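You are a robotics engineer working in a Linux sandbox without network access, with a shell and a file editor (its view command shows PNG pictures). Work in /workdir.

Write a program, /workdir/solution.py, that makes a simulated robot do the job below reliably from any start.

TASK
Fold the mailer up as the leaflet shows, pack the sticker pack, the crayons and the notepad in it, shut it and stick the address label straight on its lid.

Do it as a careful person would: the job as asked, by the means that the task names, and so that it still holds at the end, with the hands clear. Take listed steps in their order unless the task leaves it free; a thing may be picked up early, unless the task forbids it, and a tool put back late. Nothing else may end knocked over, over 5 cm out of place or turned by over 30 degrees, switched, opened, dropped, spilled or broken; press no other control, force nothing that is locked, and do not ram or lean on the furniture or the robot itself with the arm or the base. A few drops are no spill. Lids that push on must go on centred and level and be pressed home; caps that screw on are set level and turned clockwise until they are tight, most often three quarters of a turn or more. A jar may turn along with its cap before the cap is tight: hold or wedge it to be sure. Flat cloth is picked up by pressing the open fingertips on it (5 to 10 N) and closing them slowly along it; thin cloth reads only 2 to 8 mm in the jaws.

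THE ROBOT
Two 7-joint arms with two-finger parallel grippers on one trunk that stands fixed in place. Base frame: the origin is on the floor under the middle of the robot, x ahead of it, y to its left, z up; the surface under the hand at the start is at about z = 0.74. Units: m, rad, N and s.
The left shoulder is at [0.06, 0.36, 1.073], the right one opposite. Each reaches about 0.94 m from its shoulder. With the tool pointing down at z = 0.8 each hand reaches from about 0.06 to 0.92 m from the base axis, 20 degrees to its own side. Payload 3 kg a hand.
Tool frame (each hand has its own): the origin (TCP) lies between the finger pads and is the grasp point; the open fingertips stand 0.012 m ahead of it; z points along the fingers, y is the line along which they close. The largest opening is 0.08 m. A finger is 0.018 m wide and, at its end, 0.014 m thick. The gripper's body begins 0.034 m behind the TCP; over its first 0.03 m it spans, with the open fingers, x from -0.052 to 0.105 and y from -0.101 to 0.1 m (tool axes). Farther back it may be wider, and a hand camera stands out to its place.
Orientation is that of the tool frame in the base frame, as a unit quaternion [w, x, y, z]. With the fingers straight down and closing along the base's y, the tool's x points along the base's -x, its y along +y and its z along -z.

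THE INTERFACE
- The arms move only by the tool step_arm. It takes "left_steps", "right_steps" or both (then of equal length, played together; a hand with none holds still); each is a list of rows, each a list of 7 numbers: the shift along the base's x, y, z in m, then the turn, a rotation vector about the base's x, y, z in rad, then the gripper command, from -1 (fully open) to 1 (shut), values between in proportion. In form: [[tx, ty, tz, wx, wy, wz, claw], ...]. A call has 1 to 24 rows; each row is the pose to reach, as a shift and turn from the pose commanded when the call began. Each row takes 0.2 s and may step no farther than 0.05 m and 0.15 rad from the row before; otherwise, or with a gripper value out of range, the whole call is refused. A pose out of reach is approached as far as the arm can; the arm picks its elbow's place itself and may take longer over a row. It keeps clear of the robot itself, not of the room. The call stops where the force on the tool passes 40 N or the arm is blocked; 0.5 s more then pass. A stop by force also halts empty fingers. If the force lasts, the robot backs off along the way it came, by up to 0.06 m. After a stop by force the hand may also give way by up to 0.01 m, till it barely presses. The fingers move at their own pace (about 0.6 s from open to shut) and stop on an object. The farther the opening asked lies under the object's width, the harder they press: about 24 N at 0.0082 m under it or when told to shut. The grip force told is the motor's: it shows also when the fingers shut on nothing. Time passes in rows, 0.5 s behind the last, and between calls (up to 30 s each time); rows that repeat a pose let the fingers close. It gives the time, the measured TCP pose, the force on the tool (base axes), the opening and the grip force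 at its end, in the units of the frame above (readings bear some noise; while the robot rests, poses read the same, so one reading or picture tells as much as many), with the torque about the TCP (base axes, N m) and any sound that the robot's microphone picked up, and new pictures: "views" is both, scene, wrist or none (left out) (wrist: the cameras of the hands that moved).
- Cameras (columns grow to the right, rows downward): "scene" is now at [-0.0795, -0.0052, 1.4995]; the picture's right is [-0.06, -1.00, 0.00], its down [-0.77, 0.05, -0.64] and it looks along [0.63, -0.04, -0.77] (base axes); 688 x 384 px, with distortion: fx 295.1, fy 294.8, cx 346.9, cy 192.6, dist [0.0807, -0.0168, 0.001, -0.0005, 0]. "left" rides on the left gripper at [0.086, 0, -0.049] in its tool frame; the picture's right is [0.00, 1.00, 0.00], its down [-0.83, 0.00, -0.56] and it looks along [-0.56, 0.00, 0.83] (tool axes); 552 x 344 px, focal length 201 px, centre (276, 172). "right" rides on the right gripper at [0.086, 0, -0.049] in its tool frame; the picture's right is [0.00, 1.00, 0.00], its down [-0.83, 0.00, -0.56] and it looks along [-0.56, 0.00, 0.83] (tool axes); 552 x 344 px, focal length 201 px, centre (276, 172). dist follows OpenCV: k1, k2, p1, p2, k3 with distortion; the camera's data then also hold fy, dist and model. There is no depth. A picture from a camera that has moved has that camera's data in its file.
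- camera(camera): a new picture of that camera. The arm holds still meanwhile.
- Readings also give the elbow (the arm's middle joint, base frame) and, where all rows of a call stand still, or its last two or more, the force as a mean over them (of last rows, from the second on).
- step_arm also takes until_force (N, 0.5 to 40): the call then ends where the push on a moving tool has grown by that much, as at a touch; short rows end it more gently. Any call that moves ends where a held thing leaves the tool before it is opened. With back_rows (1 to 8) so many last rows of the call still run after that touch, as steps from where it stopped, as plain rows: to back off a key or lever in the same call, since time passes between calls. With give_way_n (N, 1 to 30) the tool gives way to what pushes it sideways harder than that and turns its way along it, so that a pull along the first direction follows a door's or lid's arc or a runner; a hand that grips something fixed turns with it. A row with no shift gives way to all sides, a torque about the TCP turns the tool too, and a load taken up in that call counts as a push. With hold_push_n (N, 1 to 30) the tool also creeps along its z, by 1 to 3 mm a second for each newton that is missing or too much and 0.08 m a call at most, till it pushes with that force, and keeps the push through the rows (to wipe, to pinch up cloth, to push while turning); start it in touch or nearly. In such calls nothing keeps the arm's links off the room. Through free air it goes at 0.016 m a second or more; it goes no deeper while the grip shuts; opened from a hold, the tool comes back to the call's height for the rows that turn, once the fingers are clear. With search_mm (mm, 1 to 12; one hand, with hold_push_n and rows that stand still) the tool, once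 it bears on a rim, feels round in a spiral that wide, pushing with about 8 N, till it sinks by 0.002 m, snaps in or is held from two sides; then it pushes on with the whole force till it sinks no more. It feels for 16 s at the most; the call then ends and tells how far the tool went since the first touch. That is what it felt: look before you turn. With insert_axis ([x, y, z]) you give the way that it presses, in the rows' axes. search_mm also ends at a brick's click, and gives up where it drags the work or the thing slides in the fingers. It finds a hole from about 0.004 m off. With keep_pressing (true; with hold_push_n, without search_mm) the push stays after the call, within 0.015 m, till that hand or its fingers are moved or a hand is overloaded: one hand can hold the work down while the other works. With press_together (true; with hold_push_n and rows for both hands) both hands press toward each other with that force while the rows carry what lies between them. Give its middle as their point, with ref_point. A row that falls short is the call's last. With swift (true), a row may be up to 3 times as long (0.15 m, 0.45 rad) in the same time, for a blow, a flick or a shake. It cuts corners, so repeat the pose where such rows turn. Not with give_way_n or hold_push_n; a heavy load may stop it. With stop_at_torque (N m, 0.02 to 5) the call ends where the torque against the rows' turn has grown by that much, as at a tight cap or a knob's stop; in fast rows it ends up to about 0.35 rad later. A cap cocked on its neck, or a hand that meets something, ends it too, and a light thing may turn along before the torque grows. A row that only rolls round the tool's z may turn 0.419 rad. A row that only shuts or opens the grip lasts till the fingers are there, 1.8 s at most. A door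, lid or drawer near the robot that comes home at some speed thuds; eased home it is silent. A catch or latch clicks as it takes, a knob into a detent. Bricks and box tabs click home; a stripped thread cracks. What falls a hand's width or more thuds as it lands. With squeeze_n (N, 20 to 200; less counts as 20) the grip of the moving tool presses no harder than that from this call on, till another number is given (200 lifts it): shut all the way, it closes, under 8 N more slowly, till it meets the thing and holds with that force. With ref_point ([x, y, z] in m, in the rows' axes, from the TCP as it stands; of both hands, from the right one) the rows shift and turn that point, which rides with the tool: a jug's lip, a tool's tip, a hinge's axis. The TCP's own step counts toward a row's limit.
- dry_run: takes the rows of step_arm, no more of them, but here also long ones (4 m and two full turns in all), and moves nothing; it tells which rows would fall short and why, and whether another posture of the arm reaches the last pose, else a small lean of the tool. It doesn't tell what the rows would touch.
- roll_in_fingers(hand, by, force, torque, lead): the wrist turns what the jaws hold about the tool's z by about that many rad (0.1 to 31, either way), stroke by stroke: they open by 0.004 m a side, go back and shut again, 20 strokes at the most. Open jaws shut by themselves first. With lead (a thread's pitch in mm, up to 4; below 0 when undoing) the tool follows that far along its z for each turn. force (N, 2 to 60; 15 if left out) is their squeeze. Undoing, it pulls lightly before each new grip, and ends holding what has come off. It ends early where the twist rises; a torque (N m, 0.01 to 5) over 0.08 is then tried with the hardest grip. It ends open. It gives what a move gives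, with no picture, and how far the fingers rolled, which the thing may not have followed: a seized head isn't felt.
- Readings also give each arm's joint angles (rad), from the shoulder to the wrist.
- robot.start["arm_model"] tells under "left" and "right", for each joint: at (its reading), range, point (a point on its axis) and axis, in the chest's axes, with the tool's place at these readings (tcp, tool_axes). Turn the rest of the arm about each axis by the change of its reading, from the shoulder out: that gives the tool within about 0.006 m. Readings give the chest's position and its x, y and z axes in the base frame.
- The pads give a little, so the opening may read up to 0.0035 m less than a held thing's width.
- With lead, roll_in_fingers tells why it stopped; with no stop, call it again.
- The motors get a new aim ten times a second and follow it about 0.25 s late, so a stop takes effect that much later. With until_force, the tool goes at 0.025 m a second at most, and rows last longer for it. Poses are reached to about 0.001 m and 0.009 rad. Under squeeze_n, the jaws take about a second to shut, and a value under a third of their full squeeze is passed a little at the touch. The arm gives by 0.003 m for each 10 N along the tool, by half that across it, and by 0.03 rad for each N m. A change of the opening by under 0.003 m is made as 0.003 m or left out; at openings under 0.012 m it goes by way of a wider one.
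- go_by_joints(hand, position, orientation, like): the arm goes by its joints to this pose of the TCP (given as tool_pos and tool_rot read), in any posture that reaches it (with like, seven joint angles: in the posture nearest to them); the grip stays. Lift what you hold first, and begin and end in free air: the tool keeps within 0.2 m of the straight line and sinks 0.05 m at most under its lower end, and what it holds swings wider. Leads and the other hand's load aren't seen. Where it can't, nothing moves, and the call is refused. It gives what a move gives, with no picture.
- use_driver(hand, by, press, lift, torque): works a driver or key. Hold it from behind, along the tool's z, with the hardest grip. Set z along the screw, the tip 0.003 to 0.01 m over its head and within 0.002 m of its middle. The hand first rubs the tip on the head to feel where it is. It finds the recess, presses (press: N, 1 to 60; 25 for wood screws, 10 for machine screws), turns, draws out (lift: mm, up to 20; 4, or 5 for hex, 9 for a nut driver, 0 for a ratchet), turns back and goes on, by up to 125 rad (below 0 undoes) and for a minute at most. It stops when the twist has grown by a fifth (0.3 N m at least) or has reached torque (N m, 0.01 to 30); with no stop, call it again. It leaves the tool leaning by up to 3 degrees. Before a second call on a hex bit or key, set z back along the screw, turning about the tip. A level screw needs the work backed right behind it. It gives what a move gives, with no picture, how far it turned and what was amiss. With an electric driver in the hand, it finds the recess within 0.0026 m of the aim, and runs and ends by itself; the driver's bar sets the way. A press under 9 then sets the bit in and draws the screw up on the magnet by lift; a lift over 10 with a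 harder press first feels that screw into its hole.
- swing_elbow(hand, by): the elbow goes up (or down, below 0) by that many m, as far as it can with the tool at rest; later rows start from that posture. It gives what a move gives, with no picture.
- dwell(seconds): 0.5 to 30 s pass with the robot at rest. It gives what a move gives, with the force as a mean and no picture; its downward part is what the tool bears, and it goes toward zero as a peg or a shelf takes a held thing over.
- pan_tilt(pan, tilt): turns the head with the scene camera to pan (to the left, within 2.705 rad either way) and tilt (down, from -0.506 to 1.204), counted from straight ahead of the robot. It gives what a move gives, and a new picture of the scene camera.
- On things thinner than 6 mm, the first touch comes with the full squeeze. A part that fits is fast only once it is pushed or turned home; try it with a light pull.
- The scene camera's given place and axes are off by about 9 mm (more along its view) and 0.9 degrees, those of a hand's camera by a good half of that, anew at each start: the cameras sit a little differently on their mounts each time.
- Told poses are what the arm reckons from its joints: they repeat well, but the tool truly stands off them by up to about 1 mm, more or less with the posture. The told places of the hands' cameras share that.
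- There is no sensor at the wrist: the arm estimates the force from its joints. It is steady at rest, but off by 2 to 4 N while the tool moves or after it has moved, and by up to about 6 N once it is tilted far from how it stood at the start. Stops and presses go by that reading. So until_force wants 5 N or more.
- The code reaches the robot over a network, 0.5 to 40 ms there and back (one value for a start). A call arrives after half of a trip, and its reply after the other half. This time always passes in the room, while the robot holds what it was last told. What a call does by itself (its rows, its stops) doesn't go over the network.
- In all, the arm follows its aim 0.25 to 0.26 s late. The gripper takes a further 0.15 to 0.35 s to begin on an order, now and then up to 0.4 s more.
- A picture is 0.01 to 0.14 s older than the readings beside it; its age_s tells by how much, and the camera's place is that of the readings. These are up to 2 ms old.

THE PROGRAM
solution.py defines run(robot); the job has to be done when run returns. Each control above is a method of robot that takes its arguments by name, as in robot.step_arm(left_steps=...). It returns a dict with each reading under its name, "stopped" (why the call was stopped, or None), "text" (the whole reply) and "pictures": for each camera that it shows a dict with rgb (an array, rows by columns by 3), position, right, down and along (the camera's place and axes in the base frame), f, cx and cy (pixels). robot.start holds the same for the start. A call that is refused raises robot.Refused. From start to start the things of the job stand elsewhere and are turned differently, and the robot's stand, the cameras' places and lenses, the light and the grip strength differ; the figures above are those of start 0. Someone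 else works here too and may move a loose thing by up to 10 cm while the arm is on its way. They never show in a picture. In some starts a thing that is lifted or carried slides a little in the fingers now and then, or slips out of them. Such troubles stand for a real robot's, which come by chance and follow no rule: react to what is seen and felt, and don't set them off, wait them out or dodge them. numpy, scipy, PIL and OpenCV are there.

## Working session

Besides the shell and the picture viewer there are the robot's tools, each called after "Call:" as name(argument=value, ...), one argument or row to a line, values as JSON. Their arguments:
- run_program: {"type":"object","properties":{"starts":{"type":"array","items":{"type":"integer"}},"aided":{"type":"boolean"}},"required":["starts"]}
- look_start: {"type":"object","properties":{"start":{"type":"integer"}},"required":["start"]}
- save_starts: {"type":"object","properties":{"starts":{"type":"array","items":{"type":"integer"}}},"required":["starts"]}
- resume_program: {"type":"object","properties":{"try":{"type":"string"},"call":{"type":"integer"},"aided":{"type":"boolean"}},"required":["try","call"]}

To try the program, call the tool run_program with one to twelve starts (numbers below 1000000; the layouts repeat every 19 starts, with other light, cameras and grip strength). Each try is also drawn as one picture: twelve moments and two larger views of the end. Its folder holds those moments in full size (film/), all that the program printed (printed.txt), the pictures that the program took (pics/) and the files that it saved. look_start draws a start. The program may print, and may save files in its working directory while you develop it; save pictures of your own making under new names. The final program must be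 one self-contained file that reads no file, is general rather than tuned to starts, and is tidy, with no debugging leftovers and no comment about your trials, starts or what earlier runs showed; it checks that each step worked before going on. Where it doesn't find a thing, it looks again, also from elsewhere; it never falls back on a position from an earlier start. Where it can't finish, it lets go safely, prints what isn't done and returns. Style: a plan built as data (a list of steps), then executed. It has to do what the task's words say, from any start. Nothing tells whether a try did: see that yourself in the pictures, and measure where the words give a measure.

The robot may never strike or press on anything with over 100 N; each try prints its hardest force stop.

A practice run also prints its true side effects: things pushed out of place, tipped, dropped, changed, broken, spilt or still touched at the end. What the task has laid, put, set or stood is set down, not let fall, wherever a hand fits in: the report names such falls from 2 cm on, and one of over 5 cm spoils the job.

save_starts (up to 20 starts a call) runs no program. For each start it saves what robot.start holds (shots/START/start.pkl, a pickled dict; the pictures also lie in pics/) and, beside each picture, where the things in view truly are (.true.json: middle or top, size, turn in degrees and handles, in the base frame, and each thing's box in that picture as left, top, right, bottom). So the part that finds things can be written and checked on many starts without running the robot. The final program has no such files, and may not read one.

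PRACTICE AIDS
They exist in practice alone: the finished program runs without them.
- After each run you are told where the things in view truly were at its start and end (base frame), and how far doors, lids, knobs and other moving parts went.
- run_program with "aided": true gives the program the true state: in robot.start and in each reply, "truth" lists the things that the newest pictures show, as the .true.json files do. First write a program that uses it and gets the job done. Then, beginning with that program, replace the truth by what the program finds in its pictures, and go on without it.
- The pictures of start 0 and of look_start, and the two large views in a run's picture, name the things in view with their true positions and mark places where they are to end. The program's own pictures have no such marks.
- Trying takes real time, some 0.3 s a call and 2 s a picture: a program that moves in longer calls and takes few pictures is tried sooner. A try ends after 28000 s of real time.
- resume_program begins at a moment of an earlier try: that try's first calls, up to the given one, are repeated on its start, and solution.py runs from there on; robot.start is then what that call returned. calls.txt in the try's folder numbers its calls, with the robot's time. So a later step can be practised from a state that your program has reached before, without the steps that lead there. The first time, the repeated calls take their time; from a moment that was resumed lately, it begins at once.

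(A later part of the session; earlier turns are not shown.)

```bash
cd /workdir && cat src/d_bench.py
```

```text
# ---------------------------------------------------------------- looking about and moving the mailer

INWARD, AHEAD, OUTWARD, BEHIND = 180.0, 90.0, 0.0, 270.0     # bearings in a hand's own frame
CAMERAS = ("scene", *HANDS)
ELBOWS_UP = (0.08, -0.32, 0.0, 2.79, 0.0, 0.67, 0.08)
LOOKOUTS = ((0.38, 0.34), (0.52, 0.42), (0.30, 0.44), (0.60, 0.33))     # x and sideways distance, m
TRAY_FLOOR = TABLE + 0.004
FEEDER_TOP = TABLE + 0.075
OVERHANG = 30.0             # mm of the front wall that stick out over the table's edge
GOOD_FIT = 0.62             # share of the mailer's outline that has to match the views

# The room that a step needs round the mailer, as (X from, X to, Y from, Y to, passes above the tray), in mm.
# X runs out to the side of the hand that does the step.
BOX = [(-102, 102, -62, 62, False), (-140, 140, 40, 110, True)]
FLAPS = [(-222, 222, -60, 60, False), (-150, 150, -115, 115, False)]
BLANK = FLAPS + [(-136, 136, 140, 210, False), (-83, 83, 210, 283, False)]


class Bench:
    """What is known of the table and of the mailer on it, and the ways to shift the mailer."""

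    def __init__(self, robot):
        self.robot, self.arms = robot, Arms(robot)
        self.mounts = {camera: np.zeros(6) for camera in CAMERAS}
        self.mailer = Frame((0.5, 0.0, TABLE), -90)     # the frame of the mailer's base
        self.bends = {}                                 # degrees that each crease is bent
        self.edge = self.room = self.label = None
        self.items = {}
        self.holder, self.lean = None, 0.0              # the hand that pinches the front wall
        self.loads = {}                                 # for each hand, what it carries and the pose where it took that
        self.attempt = 0

    # -- looking

    def look(self, *cameras):
        return [View(camera, self.robot.camera(camera=camera)["pictures"][camera], self.mounts[camera]) for camera in cameras]

    def free_hands(self):
        return [hand for hand in HANDS if hand != self.holder]

    def parked(self, hand, mailer=None, shift=0.0):
        """A pose clear of the mailer from which the hand's camera sees it."""
        x, y, _ = (mailer or self.mailer).origin
        y = min(y - 0.33, -0.3) if hand == "right" else np.clip(y + 0.33, 0.27, 0.43)
        frame = Frame((np.clip(x - 0.06, 0.36, 0.48), y, TABLE), -90, SIDE[hand])
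        return frame.pose((0, -shift, 200 + shift), attitude(-50), self.arms.aim[hand].gap if hand in self.loads else WIDEST)

    def park(self, shift=0.0):
        self.arms.move({hand: [self.parked(hand, shift=shift)] for hand in self.free_hands()}, rest=1)

    def set_elbows(self):
        for hand in self.free_hands():
            if np.abs(np.array(self.arms.reply[hand + "_joint angles"])[[2, 4]]).max() > 0.35:
                self.arms.take_posture(hand, ELBOWS_UP)

    def lookout(self, hand, number):
        x, aside = LOOKOUTS[number % len(LOOKOUTS)]
        aside = max(aside, 0.3 - SIDE[hand] * self.mailer.origin[1] * bool(self.bends))
        return Frame((x, 0, TABLE), -90, SIDE[hand]).pose((1000 * aside, 0, 240), attitude(BEHIND), WIDEST)

    def seek(self, hand, what, find, views=()):
        """Finds a thing in the views at hand, else in new ones from other places."""
        for number in range(len(LOOKOUTS) + 1):
            if number:
                self.arms.go(hand, self.lookout(hand, number - 1), rest=1)
                views = self.look(hand, "scene")
            found = next(filter(None, map(find, views)), None)
            if found:
                return found
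        raise Trouble(f"the {what} is nowhere to be seen")

    def seek_item(self, name, views=()):
        self.items[name] = self.seek("left", name, lambda view: find_item(view, ITEMS[name], TRAY_FLOOR, 5.0), views)

    def seek_label(self, views=()):
        plane = Frame((0.58, -0.38, FEEDER_TOP), -90)
        self.label = self.seek("right", "label", lambda view: find_label(view, plane, 300), views)

    def survey(self):
        """Finds everything on the table. Seen from three sides, the flat blank also shows how the cameras sit."""
        arms = self.arms
        arms.move({hand: [self.lookout(hand, self.attempt)] for hand in HANDS})
        self.set_elbows()
        self.robot.pan_tilt(pan=0.0, tilt=0.92)
        views = self.look(*CAMERAS)
        self.mailer = search_mailer(views, self.mailer, {}, 240, 180)
        square = Frame(self.mailer.origin, -90)
        for at, camera in (((140, -70, 240), -60), ((140, 30, 180), 10)):
            arms.move({hand: [square.of(hand).pose(at, attitude(camera), WIDEST)] for hand in HANDS}, rest=2)
            views += self.look(*HANDS)
        self.mailer, _, share = fit_mailer(views, self.mailer, {}, mounts=self.mounts, reaches=(14, 10, 6, 3, 2, 2))
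        self.edge = find_table_edge(views, self.mailer.origin[1])
        if share < 0.8 or self.edge is None:
            raise Trouble("the blank and the table's edge are not clearly seen")
        for name in ITEMS:
            self.seek_item(name, [view for view in views if view.camera == "left"])
        self.seek_label([view for view in views if view.camera == "right"])
        self.room = Room(views, self.edge, np.mean([item.origin for item in self.items.values()], axis=0), self.label.origin)

    def locate(self, *gauged):
        """Parks the free hands and finds the mailer, its lid's bends and those of the `gauged` creases."""
        for shift in (0, 50, 100):
            self.park(shift)
            views = self.look("scene", *self.free_hands())
            for reach in (0, 140):
                frame = search_mailer(views, self.mailer, self.bends, reach, 40) if reach else self.mailer
                frame, bends, share = self._match(views, frame, gauged)
                if share > GOOD_FIT:
                    self.mailer, self.bends = frame, bends
                    return
        raise Trouble("the mailer is not clearly seen")

    def _match(self, views, frame, gauged):
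        bends = dict(self.bends)
        if "back wall" in bends:
            loose = ["back wall", "lid"] + ["base"] * (bends["back wall"] < 45 and not self.holder)
        else:
            loose = []
        for _ in range(2):
            for name in gauged:
                bends[name] = gauge_bend(views, frame, bends, name, span(0, 36 if name == "base" else 102, 6))
            before = frame
            frame, bends, share = fit_mailer(views, frame, bends, loose)
            if share > GOOD_FIT and np.linalg.norm(before.local(frame.origin)) < 4:
                break
        return frame, bends, share

    def approach(self, routes, **options):
        """Takes the hands near the mailer and makes sure that it has not been moved meanwhile."""
        self.arms.move(routes, **options)
        if stray_share(self.look("scene", *routes), self.mailer, self.bends) > 0.075:
            raise Trouble("the mailer is no longer where it was")

    # -- choosing where the mailer is to stand

    def clearance(self, places, needs, hand="right"):
        """For each place (x, y, yaw) of the mailer, the mm that are left round the room it needs."""
        gaps = []
        for x0, x1, y0, y1, above_tray in needs:
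            spots = np.array([(SIDE[hand] * x + 1j * y) / 1000 for x in span(x0, x1, 20) for y in span(y0, y1, 20)
                              if x in (x0, x1) or y in (y0, y1)])
            spots = (places[:, 0] + 1j * places[:, 1])[:, None] + np.exp(1j * np.radians(places[:, 2]))[:, None] * spots
            gaps.append(self.room.gap(np.stack([spots.real, spots.imag], -1), above_tray).min(1))
        return np.min(gaps, axis=0)

    def best_place(self, xs, ys, yaws, liked, needs, hand, body, penalty=None):
        """The frame near `liked` that has room for the step, and for the mailer's `body` on the way there."""
        places = np.stack(np.meshgrid(xs, ys, yaws), -1).reshape(-1, 3)
        here = np.array([*self.mailer.origin[:2], np.mean(yaws) + wrap(self.mailer.yaw - np.mean(yaws))])
        on_way = np.min([self.clearance(here + (places - here) * share, body, hand) for share in (0.25, 0.5, 0.75)], axis=0)
        cost = (((places - liked) / (0.013, 0.036, 5.0)) ** 2).sum(1) + (penalty(places) if penalty else 0)
        cost -= 4 * np.minimum(self.clearance(places, body + needs, hand), 22) + 4 * np.minimum(on_way, 8)
        x, y, yaw = places[cost.argmin()]
        return Frame((x, y, TABLE), yaw)

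    def work_place(self, needs, hand, body, penalty=None):
        xs = span(max(0.4, self.edge + 0.075), 0.58, 0.01)
        return self.best_place(xs, span(-0.26, 0.16, 0.01), span(-115, -65, 5), (0.47, 0.0, -90), needs, hand, body, penalty)

    # -- sliding the flat blank

    def bring_to_edge(self, needs):
        """Slides the blank till its front wall sticks out squarely over the table's edge."""
        x, ys = self.edge + (117 - OVERHANG) / 1000, span(-0.26, 0.16, 0.01)
        goal = self.best_place([x], ys, [-90], (x, -0.04, -90), needs, "right", [])
        for _ in range(6):
            across, ahead, _ = goal.local(self.mailer.origin)
            angle = wrap(goal.yaw - self.mailer.yaw)
            if abs(across) < 12 and abs(ahead) < 3.5 and abs(angle) < 2.5:
                return
            stop = goal
            if abs(angle) > 60:
                yaw = self.mailer.yaw + angle / np.ceil(abs(angle) / 60)
                stop = self.best_place(span(x - 0.02, x + 0.15, 0.01), ys, [yaw], (*goal.origin[:2], yaw), [], "right", BLANK)
            self.slide(stop)
            self.locate()
        raise Trouble("the blank does not follow the fingers")

    def slide(self, goal):
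        """One stroke of both hands, pressed on the blank."""
        arms, start = self.arms, self.mailer
        angle = wrap(goal.yaw - start.yaw)
        askew = wrap(start.yaw + angle / 2 + 90)
        askew -= np.clip(askew, -20, 20)
        def fingers(hand, share, height):
            blank = Frame(start.origin + (goal.origin - start.origin) * share, start.yaw + angle * share)
            frame = Frame(blank.world((0, 15, 0)), blank.yaw - askew, SIDE[hand])
            return frame.pose((108, 0, height), attitude(OUTWARD, 14, OUTWARD))
        self.approach({hand: [fingers(hand, 0, 120)] for hand in HANDS})
        arms.move({hand: [fingers(hand, 0, 9)] for hand in HANDS})
        arms.move({hand: [fingers(hand, 0, 1)] for hand in HANDS}, pace=3, rest=1)
        arms.move({hand: [fingers(hand, share, 1) for share in span(0, 1, 0.125)] for hand in HANDS}, pace=6, swing=0.05)
        arms.move({hand: [fingers(hand, 1, 90)] for hand in HANDS})

    # -- holding the mailer by its front wall

    def wall_grip(self, hand, frame=None, lift=0.0, gap=0.0):
        """The pose of a hand that pinches the front wall, with the mailer standing at `frame`."""
        at = (80 - self.lean / 5, -59, 46 + lift + self.lean / 15)
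        return (frame or self.mailer).of(hand).pose(at, attitude(OUTWARD, self.lean, OUTWARD), gap, (0, 0, 0))

    def take_hold(self, hand, lean):
        if (self.holder, self.lean) == (hand, lean):
            return
        arms = self.arms
        if self.holder:
            self.let_go()
            self.locate()
        self.lean = lean
        around = self.wall_grip(hand, gap=56)
        before = shifted(around, -18 * self.mailer.axes[:, 1])
        self.approach({hand: [raised(shifted(before, 90 * self.mailer.of(hand).axes[:, 0]), 70), raised(before, 50)]})
        arms.go(hand, before, around, pace=25)
        self.holder = hand
        if not 1.0 < arms.grip(hand, 0) < 8.0:
            raise Trouble("the front wall is not between the fingers")
        self.bends["front wall"] = 90

    def carry(self, goal):
        """Draws the mailer over the table to the goal and holds it down there."""
        hand, other = self.holder, OTHER[self.holder]
        if np.linalg.norm(self.mailer.local(goal.origin)) > 12 or abs(wrap(goal.yaw - self.mailer.yaw)) > 3:
            self.arms.move({hand: [self.wall_grip(hand, lift=2), self.wall_grip(hand, goal, 2)],
                            other: [self.arms.aim[other], self.parked(other, goal)]}, pace=14, swing=0.05)
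            self.mailer = goal
        self.arms.go(hand, self.wall_grip(hand, lift=-3 - self.lean / 12), pace=3)
        if self.arms.opening(hand) < 1.0:
            raise Trouble("the front wall has slipped out of the fingers")
        self.locate()

    def let_go(self):
        hand, arms, (outward, ahead, _) = self.holder, self.arms, self.mailer.of(self.holder).axes.T
        self.holder = None
        arms.grip(hand, 56)
        before = shifted(arms.aim[hand], -18 * ahead)
        arms.go(hand, before, raised(before, 55), raised(shifted(before, 90 * outward - 20 * ahead), 80))

    def press(self, hand, pose, newtons):
        """Sets the fingers down on the card at `pose` and leans on it."""
        self.arms.go(hand, raised(pose, 5))
        self.arms.go(hand, raised(pose, -GIVE * newtons), pace=4, rest=1)
```

```bash
cd /workdir && cat src/e_job.py src/f_plan.py
```

```text
# ---------------------------------------------------------------- the job

SET_TIME = 25.0             # s that a crease is held over-bent, so that it stays folded
LABEL_POSTURE = (-0.7, 0.3, 0.3, 2.6, 1.7, 0.95, -0.7)
LID_TOP = 62.0
WALLS_ROOM = BLANK + [(-280, -80, 200, 310, True), (-310, -200, -30, 30, True), (80, 240, 130, 260, True)]
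EARS_ROOM = [(200, 292, 30, 100, False), (150, 305, -190, 110, True), (-245, -150, -165, 45, True), (-232, -180, -85, -35, False)]
SIDE_ROOM = [(100, 222, -60, 60, False), (200, 322, -75, -5, False), (200, 362, -85, 10, True), (0, 290, 60, 200, True)]
SHUT_ROOM = [(-260, 260, -100, 110, True)]


class Job(Bench):
    """The steps of the job, and the checks on them."""

    def require(self, least, *names):
        """Looks at the mailer and makes sure that these creases are bent at least so far."""
        self.locate(*names)
        for name in names:
            if self.bends[name] < least:
                raise Trouble(f"the {name} stands at only {self.bends[name]:.0f} degrees")

    # -- the back wall

    def lid_shelf(self, angle, aside=0.0):
        """The pose of the open left hand whose lower finger carries the tuck flap, with the back wall bent by `angle`."""
        at = np.array([58 + aside, 59, -20]) + 205 * turn((1, 0, 0), angle)[:, 1]
        return self.mailer.of("left").pose(at, attitude(BEHIND, 48, OUTWARD), WIDEST, (0, -WIDEST / 2, FINGERTIP))

    def lid_pusher(self, angle, aside=0.0, slack=0.0):
        """The pose of a right finger behind the lid, with the back wall bent by `angle`."""
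        radius = np.interp(angle, [90, 135], [200, 120])
        axes = attitude(BEHIND, np.interp(angle, [90, 135], [42, 22]), np.interp(angle, [80, 125], [0, 90]))
        _, along, normal = turn((1, 0, 0), angle).T
        at = np.array([np.interp(angle, [80, 115], [58, 0]) + aside, 59, 1.5]) + radius * along - (1.5 + slack) * normal
        return self.mailer.pose(at, axes, point=leading_corner(axes, normal))

    def start_back_wall(self):
        """Tips the blank over the table's edge, gets a finger under the lid and bends it up far enough to reach under later."""
        self.bring_to_edge(WALLS_ROOM)
        arms, shelf = self.arms, self.lid_shelf
        tipper, on_base = (self.mailer.pose(at, attitude(BEHIND)) for at in ((20, -113, 0), (20, -25, CARD)))
        self.approach({"right": [raised(tipper, 90)], "left": [raised(shelf(17, 38), 70)]})
        arms.move({"right": [raised(tipper, 9)], "left": [shelf(17, 38)]})
        arms.go("right", raised(tipper, -4), pace=3, rest=2)
        arms.go("left", shelf(17), pace=12)
        arms.go("right", raised(tipper, 20), pace=5)
        arms.go("right", raised(on_base, 40))
        self.press("right", on_base, 15)
        arms.go("left", *map(shelf, span(17, 60, 8)), pace=20, rest=2)
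        self.bends["back wall"] = 22
        arms.go("left", *map(shelf, span(60, 21, 8)), shelf(21, 100), pace=20)
        arms.move({"left": [raised(shelf(21, 100), 90)], "right": [raised(on_base, 120)]})

    def raise_back_wall(self):
        arms, pusher, rest = self.arms, self.lid_pusher, self.bends["back wall"]
        holder = self.mailer.of("left").pose((188, 0, CARD), attitude(OUTWARD), gap=70)
        self.approach({"left": [raised(holder, 110)]})
        self.press("left", holder, 16)
        beside = pusher(rest, 60, 24)
        arms.go("right", raised(beside, 70), beside)
        arms.go("right", pusher(rest, 0, 24), pace=12)
        self.bends.update({"base": 0, "back wall": 84, "lid": 9})
        arms.go("right", *map(pusher, span(rest, 154, 6)), pace=20)
        arms.wait(SET_TIME)
        arms.go("right", *map(pusher, span(154, 82, 6)), pace=25)
        arms.move({"right": [pusher(82, 120)], "left": [raised(holder, 110)]})

    # -- the front wall

    def wall_pusher(self, angle, slack=0.0):
        """The pose of a left finger under the front wall, bent by `angle`."""
        along, normal = (np.array([0, -np.cos(a), np.sin(a)]) for a in np.radians([angle, angle + 90]))
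        axes = attitude(AHEAD, np.interp(angle, [0, 20], [30, 43]), BEHIND)
        at = np.array([35, -58, 1.5]) - (1.5 + slack) * normal
        at += 58 * along + 10 * axes[:, 2] if angle < 45 else 46 * along
        return self.mailer.of("left").pose(at, axes, point=leading_corner(axes, normal))

    def raise_front_wall(self):
        self.bring_to_edge(WALLS_ROOM)
        arms, pusher = self.arms, self.wall_pusher
        holder = self.mailer.pose((25, 15, CARD), attitude(BEHIND, 42, AHEAD), point=(-9, 0, FINGERTIP))
        under = pusher(-1, 2)
        before = shifted(under, -12 * self.mailer.axes[:, 1])
        self.approach({"left": [raised(before, 70)], "right": [raised(holder, 100)]})
        arms.move({"left": [before, under], "right": [raised(holder, 30)]})
        self.press("right", holder, 24)
        self.bends.update({"front wall": 80, "base": 0.9 * self.bends["back wall"]})
        arms.go("left", *map(pusher, span(0, 143, 10)), pace=12)
        arms.wait(SET_TIME)
        arms.go("left", *[pusher(angle, 2) for angle in span(143, 70, 10)], pace=20)
        arms.move({"left": [raised(pusher(70, 10), 90)], "right": [raised(holder, 130)]})

    # -- the ears

    def front_ear_pusher(self, hand, angle, slack=0.0):
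        """The pose of a finger behind the front ear, bent by `angle`."""
        axes, normal = attitude(np.interp(angle, [40, 100], [-55, -75]), 8, -30), heading(angle + 90)
        at = (94.8, -59, 36) + np.interp(angle, [0, 60], [50, 42]) * heading(angle) - (CARD / 2 + slack) * normal
        return self.mailer.of(hand).pose(at, axes, point=leading_corner(axes, normal))

    def back_ear_pusher(self, hand, angle, slack=0.0):
        """The pose of a hand astride the back ear, bent by `angle`; it keeps in front of the lid."""
        camera, toward, gap = (np.interp(angle, [10, 40, 55, 70, 125, 150], values) for values in
                               ([12, -3, -35, -62, -85, -88], [12, 0, -18, -38, -45, -55], [70, 48, 34, 30, 30, 4]))
        axes, normal = attitude(camera, np.interp(angle, [110, 150], [30, 24]), toward), heading(-angle - 90)
        at = (94.8, 60, 28) + np.interp(angle, [30, 85, 128], [46, 33, 50]) * heading(-angle) - (CARD / 2 + slack) * normal
        return self.mailer.of(hand).pose(at, axes, gap, (leading_corner(axes, normal)[0], -gap / 2, FINGERTIP))

    def fold_ears(self, hand):
        self.take_hold(OTHER[hand], lean=35)
        self.carry(self.work_place(EARS_ROOM, hand, FLAPS + BOX))
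        for name, action in ((hand + " back ear", self.fold_back_ear), (hand + " front ear", self.fold_front_ear)):
            if self.bends.get(name, 0) < 70:
                action(hand)
                self.bends[name] = 84

    def fold_back_ear(self, hand):
        arms, pusher = self.arms, self.back_ear_pusher
        astride = pusher(hand, 0, 12 + 58 / np.tan(np.radians(np.clip(self.bends["back wall"], 68, 90))))
        above = raised(astride, 62)
        arms.go(hand, shifted(above, 40 * self.mailer.of(hand).axes[:, 0]), above, astride)
        arms.go(hand, *[pusher(hand, angle) for angle in span(0, 170, 12)], pace=12, rest=3)
        clear = pusher(hand, 78, 10)
        arms.go(hand, *[pusher(hand, angle, 3) for angle in span(170, 85, 15)], clear, drawn_back(clear, 50), pace=20)

    def fold_front_ear(self, hand):
        arms, pusher = self.arms, self.front_ear_pusher
        arms.go(hand, raised(pusher(hand, 0, 14), 70), pusher(hand, 0, 14))
        arms.go(hand, *[pusher(hand, angle) for angle in span(0, 150, 15)], pace=12, rest=3)
        clear = pusher(hand, 68, 15)
        arms.go(hand, *[pusher(hand, angle, 3) for angle in span(150, 75, 15)], clear, raised(clear, 50), pace=20)

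    # -- the sides

    def side_shelf(self, hand, tip, lean=42.0, gap=WIDEST, along=-42.0):
        """The pose of an open hand, leaning outward, with the outer finger's tip at `tip` (X, height)."""
        return self.mailer.of(hand).pose((tip[0], along, tip[1]), attitude(BEHIND, lean, OUTWARD), gap, (0, -gap / 2, FINGERTIP))

    def side_pusher(self, hand, angle):
        """The pose of the outer finger just above the outer wall, bent by `angle`."""
        tip = (98.3, 0) + 58 * heading(angle)[:2] + 27 * heading(angle + 36)[:2]
        return self.side_shelf(hand, tip, *(np.interp(angle, [25, 85], v) for v in ([42, 22], [WIDEST, 55], [-30, -5])))

    def roller(self, hand, pad, height, gap):
        """The pose with the inner finger's pad at X = `pad` and its tip at that height."""
        return self.mailer.of(hand).pose((pad, -6, height), attitude(BEHIND), gap, (0, gap / 2, FINGERTIP))

    def fold_side(self, hand):
        first = self.bends.get(OTHER[hand] + " outer wall", 0) < 45
        self.take_hold(OTHER[hand], lean=35 if first else 0)
        self.carry(self.work_place(SIDE_ROOM + EARS_ROOM[2:] * first, hand, BOX + (FLAPS if first else SIDE_ROOM)[:1]))
        if self.bends.get(hand + " outer wall", 0) < 25:
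            self.raise_side(hand)
        if self.bends["back wall"] < 83:
            self.square_back_wall(hand)
        self.roll_side(hand)

    def raise_side(self, hand):
        """Tips the mailer to get a finger under the side flap, and bends the outer wall up."""
        arms, helper = self.arms, OTHER[hand]
        aside = self.side_shelf(hand, (232, 14))
        arms.go(hand, raised(aside, 60))
        arms.move({hand: [aside], helper: [self.wall_grip(helper, lift=40)]}, pace=12, rest=1)
        arms.go(hand, self.side_shelf(hand, (206, 14)), pace=8)
        arms.move({helper: [self.wall_grip(helper, lift=-3)], hand: [self.side_shelf(hand, (197, 27))]}, pace=8)
        self.bends[hand + " outer wall"] = 40
        arms.go(hand, *[self.side_pusher(hand, angle) for angle in span(12, 75, 8)], pace=10, rest=1)
        arms.go(hand, *[self.side_pusher(hand, angle) for angle in span(75, 28, 8)], pace=20)

    def square_back_wall(self, hand):
        """Pushes the lid from behind, so that the back wall stands as upright as its crease allows."""
        arms = self.arms
        def behind(angle, out):
            at = (out, 59 + 195 * np.cos(np.radians(angle)), 195)
            return self.mailer.of(hand).pose(at, attitude(BEHIND, 42, OUTWARD), point=(9, 14, FINGERTIP))
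        back = min(68, self.bends["back wall"] - 4)
        arms.go(hand, opened(raised(arms.aim[hand], 50), 40), behind(95, 165), behind(back, 150), behind(back, 55))
        arms.go(hand, behind(103, 55), pace=12, rest=2)
        arms.go(hand, behind(80, 55), pace=12)
        arms.go(hand, behind(80, 165))
        self.bends["back wall"] = 86

    def roll_side(self, hand):
        """Rolls the inner wall over the ears, clamps it to the outer wall and presses its tabs into their slots."""
        arms = self.arms
        def roller(*stations, **options):
            arms.go(hand, *[self.roller(hand, *station) for station in stations], **options)
        roller((215, 150, 30), (210, 68, 30))
        roller((165, 78, 30), (125, 84, 30), (102, 79, 65), (84, 68, 65), (72, 58, 65), (62, 46, 65), (60, 28, 65), (62, 20, 65), pace=7)
        roller((74, 20, 28), (84, 20, 17), (95, 20, 0), pace=2, rest=3)
        roller((95, 6, 0), pace=2, rest=2)
        self.bends.update({f"{hand} {name}": 90 for name in ("front ear", "back ear", "outer wall", "wall top", "inner wall")})
        roller((95, 18, 0))
        roller((80, 20, 30), rest=3)
        roller((80, 90, 30), (200, 130, 60))

    # -- packing

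    def make_room_to_pack(self):
        """Stands the box where the arm passes its open lid on the way to the tray."""
        def crowding(places):
            items = np.array([item.origin[:2] for item in self.items.values()]) - places[:, None, :2]
            left = -(items * np.stack([np.cos(np.radians(places[:, 2:])), np.sin(np.radians(places[:, 2:]))], -1)).sum(-1)
            return 1500 * np.maximum(0.32 - left.min(1), 0)
        self.take_hold("left", lean=0)
        self.carry(self.work_place(SHUT_ROOM, "right", BOX, crowding))
        self.let_go()

    @staticmethod
    def item_grip(frame, at, gap):
        return frame.pose(at, attitude(BEHIND, 10, BEHIND), gap)

    def pick_item(self, name):
        arms, item = self.arms, ITEMS[name]
        width = item.size[0]
        self.seek_item(name, self.look("left", "scene"))
        for _ in range(3):
            top = Frame(self.items[name].origin, wrap(self.items[name].yaw + 115, 180) - 115)
            arms.go("left", self.item_grip(top, (0, 0, 110), width + 14), rest=1)
            self.seek_item(name, self.look("left"))
            if np.linalg.norm(top.local(self.items[name].origin)) < 20:
                break
        top = Frame(self.items[name].origin, top.yaw + wrap(self.items[name].yaw - top.yaw, 180))
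        arms.go("left", self.item_grip(top, (0, 0, 25), width + 14))
        arms.go("left", self.item_grip(top, (0, 0, -8), width + 14), pace=10)
        if abs(arms.grip("left", width - 10) - width) > 5:
            raise Trouble(f"the {name} is not between the fingers")
        self.loads["left"] = name, arms.aim["left"]
        arms.go("left", raised(arms.aim["left"], 30), pace=15)

    def pack(self, name, x, floor):
        """Lays an item into the box at that X, on what is `floor` mm high there."""
        arms, (width, _, height) = self.arms, ITEMS[name].size
        if "left" not in self.loads:
            self.pick_item(name)
        def at(*point, gap=width - 10):
            return self.item_grip(self.mailer, point, gap)
        self.approach({"left": [at(-260, -50, 45), at(-165, -50, 45)]})
        arms.go("left", at(-160, -50, 82), at(x, -30, 82), at(x, -4, 78))
        arms.go("left", at(x, 0, 62), at(x, 2, floor + height - 7.5), pace=8)
        if abs(arms.opening("left") - width) > 5:
            raise Trouble(f"the {name} has slipped out of the fingers")
        arms.grip("left", width + 8)
        del self.loads["left"]
        arms.go("left", at(x, -5, 70, gap=width + 8), at(x, -45, 110, gap=width + 8))

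    def require_packed(self, name):
        for view in self.look("left"):
            pixels = item_pixels(view, ITEMS[name])
            if len(pixels) < 100 or (np.abs(self.mailer.local(view.at_height(pixels.mean(0), TABLE + 0.025))[:2]) > (75, 45)).any():
                raise Trouble(f"the {name} is not seen in the box")
        self.arms.go("left", self.item_grip(self.mailer, (-260, -50, 120), WIDEST))
        self.locate()

    # -- shutting

    def on_panel(self, name, point, bends):
        """Where a point of the flat blank lies in the formed box with these further bends."""
        axes, shift = fold({"back wall": 90, **bends})[name]
        return axes @ np.array(point, float) + shift

    def wing_pusher(self, hand, lid, wing, twist, lean, gap):
        """The pose of a hand astride a lid wing, with its rear finger on the wing's back."""
        at = self.on_panel("right lid wing", (107, 197, 0), {"lid": lid, "right lid wing": wing})
        return self.mailer.of(hand).pose(at, attitude(-twist, lean, -twist), gap, (-9, -gap / 2, FINGERTIP))

    def tuck_wings(self):
        """Folds both wings in and lowers the lid by them till they are between the side walls."""
        arms, lid = self.arms, self.bends["lid"]
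        def both(*stations, **options):
            arms.move({hand: [self.wing_pusher(hand, *station) for station in stations] for hand in HANDS}, **options)
        def aside(hand, pose, millimetres):
            return shifted(pose, millimetres * self.mailer.of(hand).axes[:, 0])
        astride = {hand: shifted(self.wing_pusher(hand, lid, 0, 0, 27, 50), 23 * self.mailer.axes[:, 1]) for hand in HANDS}
        self.approach({hand: [aside(hand, raised(astride[hand], 40), 90)] for hand in HANDS})
        arms.move({hand: [astride[hand]] for hand in HANDS}, pace=20)
        both((4, 0, 0, 27, 6), pace=6, rest=2)
        both(*[(4, wing, wing + 6, 27, 6) for wing in span(0, 46, 10)], pace=8)
        both((8, 56, 46, 28, 22), (10, 70, 32, 31, 34), (12, 85, 18, 35, 44), (12, 103, 6, 40, 46), pace=5)
        self.bends.update({"lid": 55, "left lid wing": 90, "right lid wing": 90})
        both(*[(angle, 103, 6, 41, 46) for angle in span(12, 58, 6)], pace=5)
        away = {hand: aside(hand, arms.aim[hand], 45) for hand in HANDS}
        arms.move({hand: [away[hand], raised(away[hand], 70)] for hand in HANDS}, pace=20)

    # -- troubles

    def back_off(self):
        """Takes the hands clear of everything, with whatever they still carry, and looks at the mailer afresh."""
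        arms = self.arms
        for hand in [hand for hand in self.loads if hand == "left" and arms.opening(hand) < ITEMS[self.loads[hand][0]].size[0] - 6]:
            del self.loads[hand]
        for hand in self.free_hands():
            if arms.tip(hand)[2] < TABLE + 0.19:
                if hand not in self.loads and arms.aim[hand].gap < 30:
                    arms.grip(hand, 30, may_stop=True)
                arms.go(hand, drawn_back(arms.aim[hand], 90), pace=20, may_stop=True)
        if self.holder:
            self.let_go()
        self.park()
        self.set_elbows()
        if self.room:
            self.locate()

    def put_down(self):
        """Sets what the hands carry back where they took it."""
        for hand, (_, pose) in self.loads.items():
            self.arms.go(hand, raised(pose, 80), raised(pose, 1), pace=20, may_stop=True)
            self.arms.grip(hand, pose.gap + 24)
            self.arms.go(hand, drawn_back(self.arms.aim[hand], 80))


# ---------------------------------------------------------------- the plan

Step = namedtuple("Step", "what action check")
TRIES = 3


def call(method, *arguments):
    return lambda job: method(job, *arguments)


PLAN = [
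    Step("find the things on the table", Job.survey, None),
    Step("lift the lid off the table", Job.start_back_wall, call(Job.require, 14, "back wall")),
    Step("fold up the front wall", Job.raise_front_wall, call(Job.require, 66, "front wall")),
    Step("fold up the back wall", Job.raise_back_wall, call(Job.require, 74, "back wall")),
    *[Step(f"fold in the {hand} ears", call(Job.fold_ears, hand), call(Job.require, 66, hand + " back ear", hand + " front ear"))
      for hand in ("right", "left")],
    *[Step(f"roll the {hand} side over the ears", call(Job.fold_side, hand), call(Job.require, 78, hand + " outer wall", hand + " inner wall"))
      for hand in ("left", "right")],
    Step("stand the box clear of the tray", Job.make_room_to_pack, Job.locate),
    *[Step(f"pack the {name}", call(Job.pack, name, x, floor), call(Job.require_packed, name))
      for name, x, floor in (("sticker pack", -40, CARD), ("crayons", 40, CARD), ("notepad", -40, CARD + 17))],
    Step("tuck the lid's wings in", Job.tuck_wings, call(Job.require, 40, "lid")),
]


def execute(job, plan):
    """Runs the steps in order, each with its check, and gives those that are left undone."""
    for number, step in enumerate(plan):
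        for job.attempt in range(TRIES):
            try:
                if job.attempt:
                    job.back_off()
                step.action(job)
                if step.check:
                    step.check(job)
                break
            except (Trouble, job.robot.Refused) as trouble:
                print(f"{step.what}: {trouble}")
        else:
            return plan[number:]
    return []


def run(robot):
    job = Job(robot)
    undone = execute(job, PLAN)
    for ending in (job.back_off, job.put_down) if undone else ():
        try:
            ending()
        except (Trouble, robot.Refused) as trouble:
            print(f"letting go: {trouble}")
    print("Not done: " + "; ".join(step.what for step in undone) if undone else "The mailer is packed, shut and labelled.")
```

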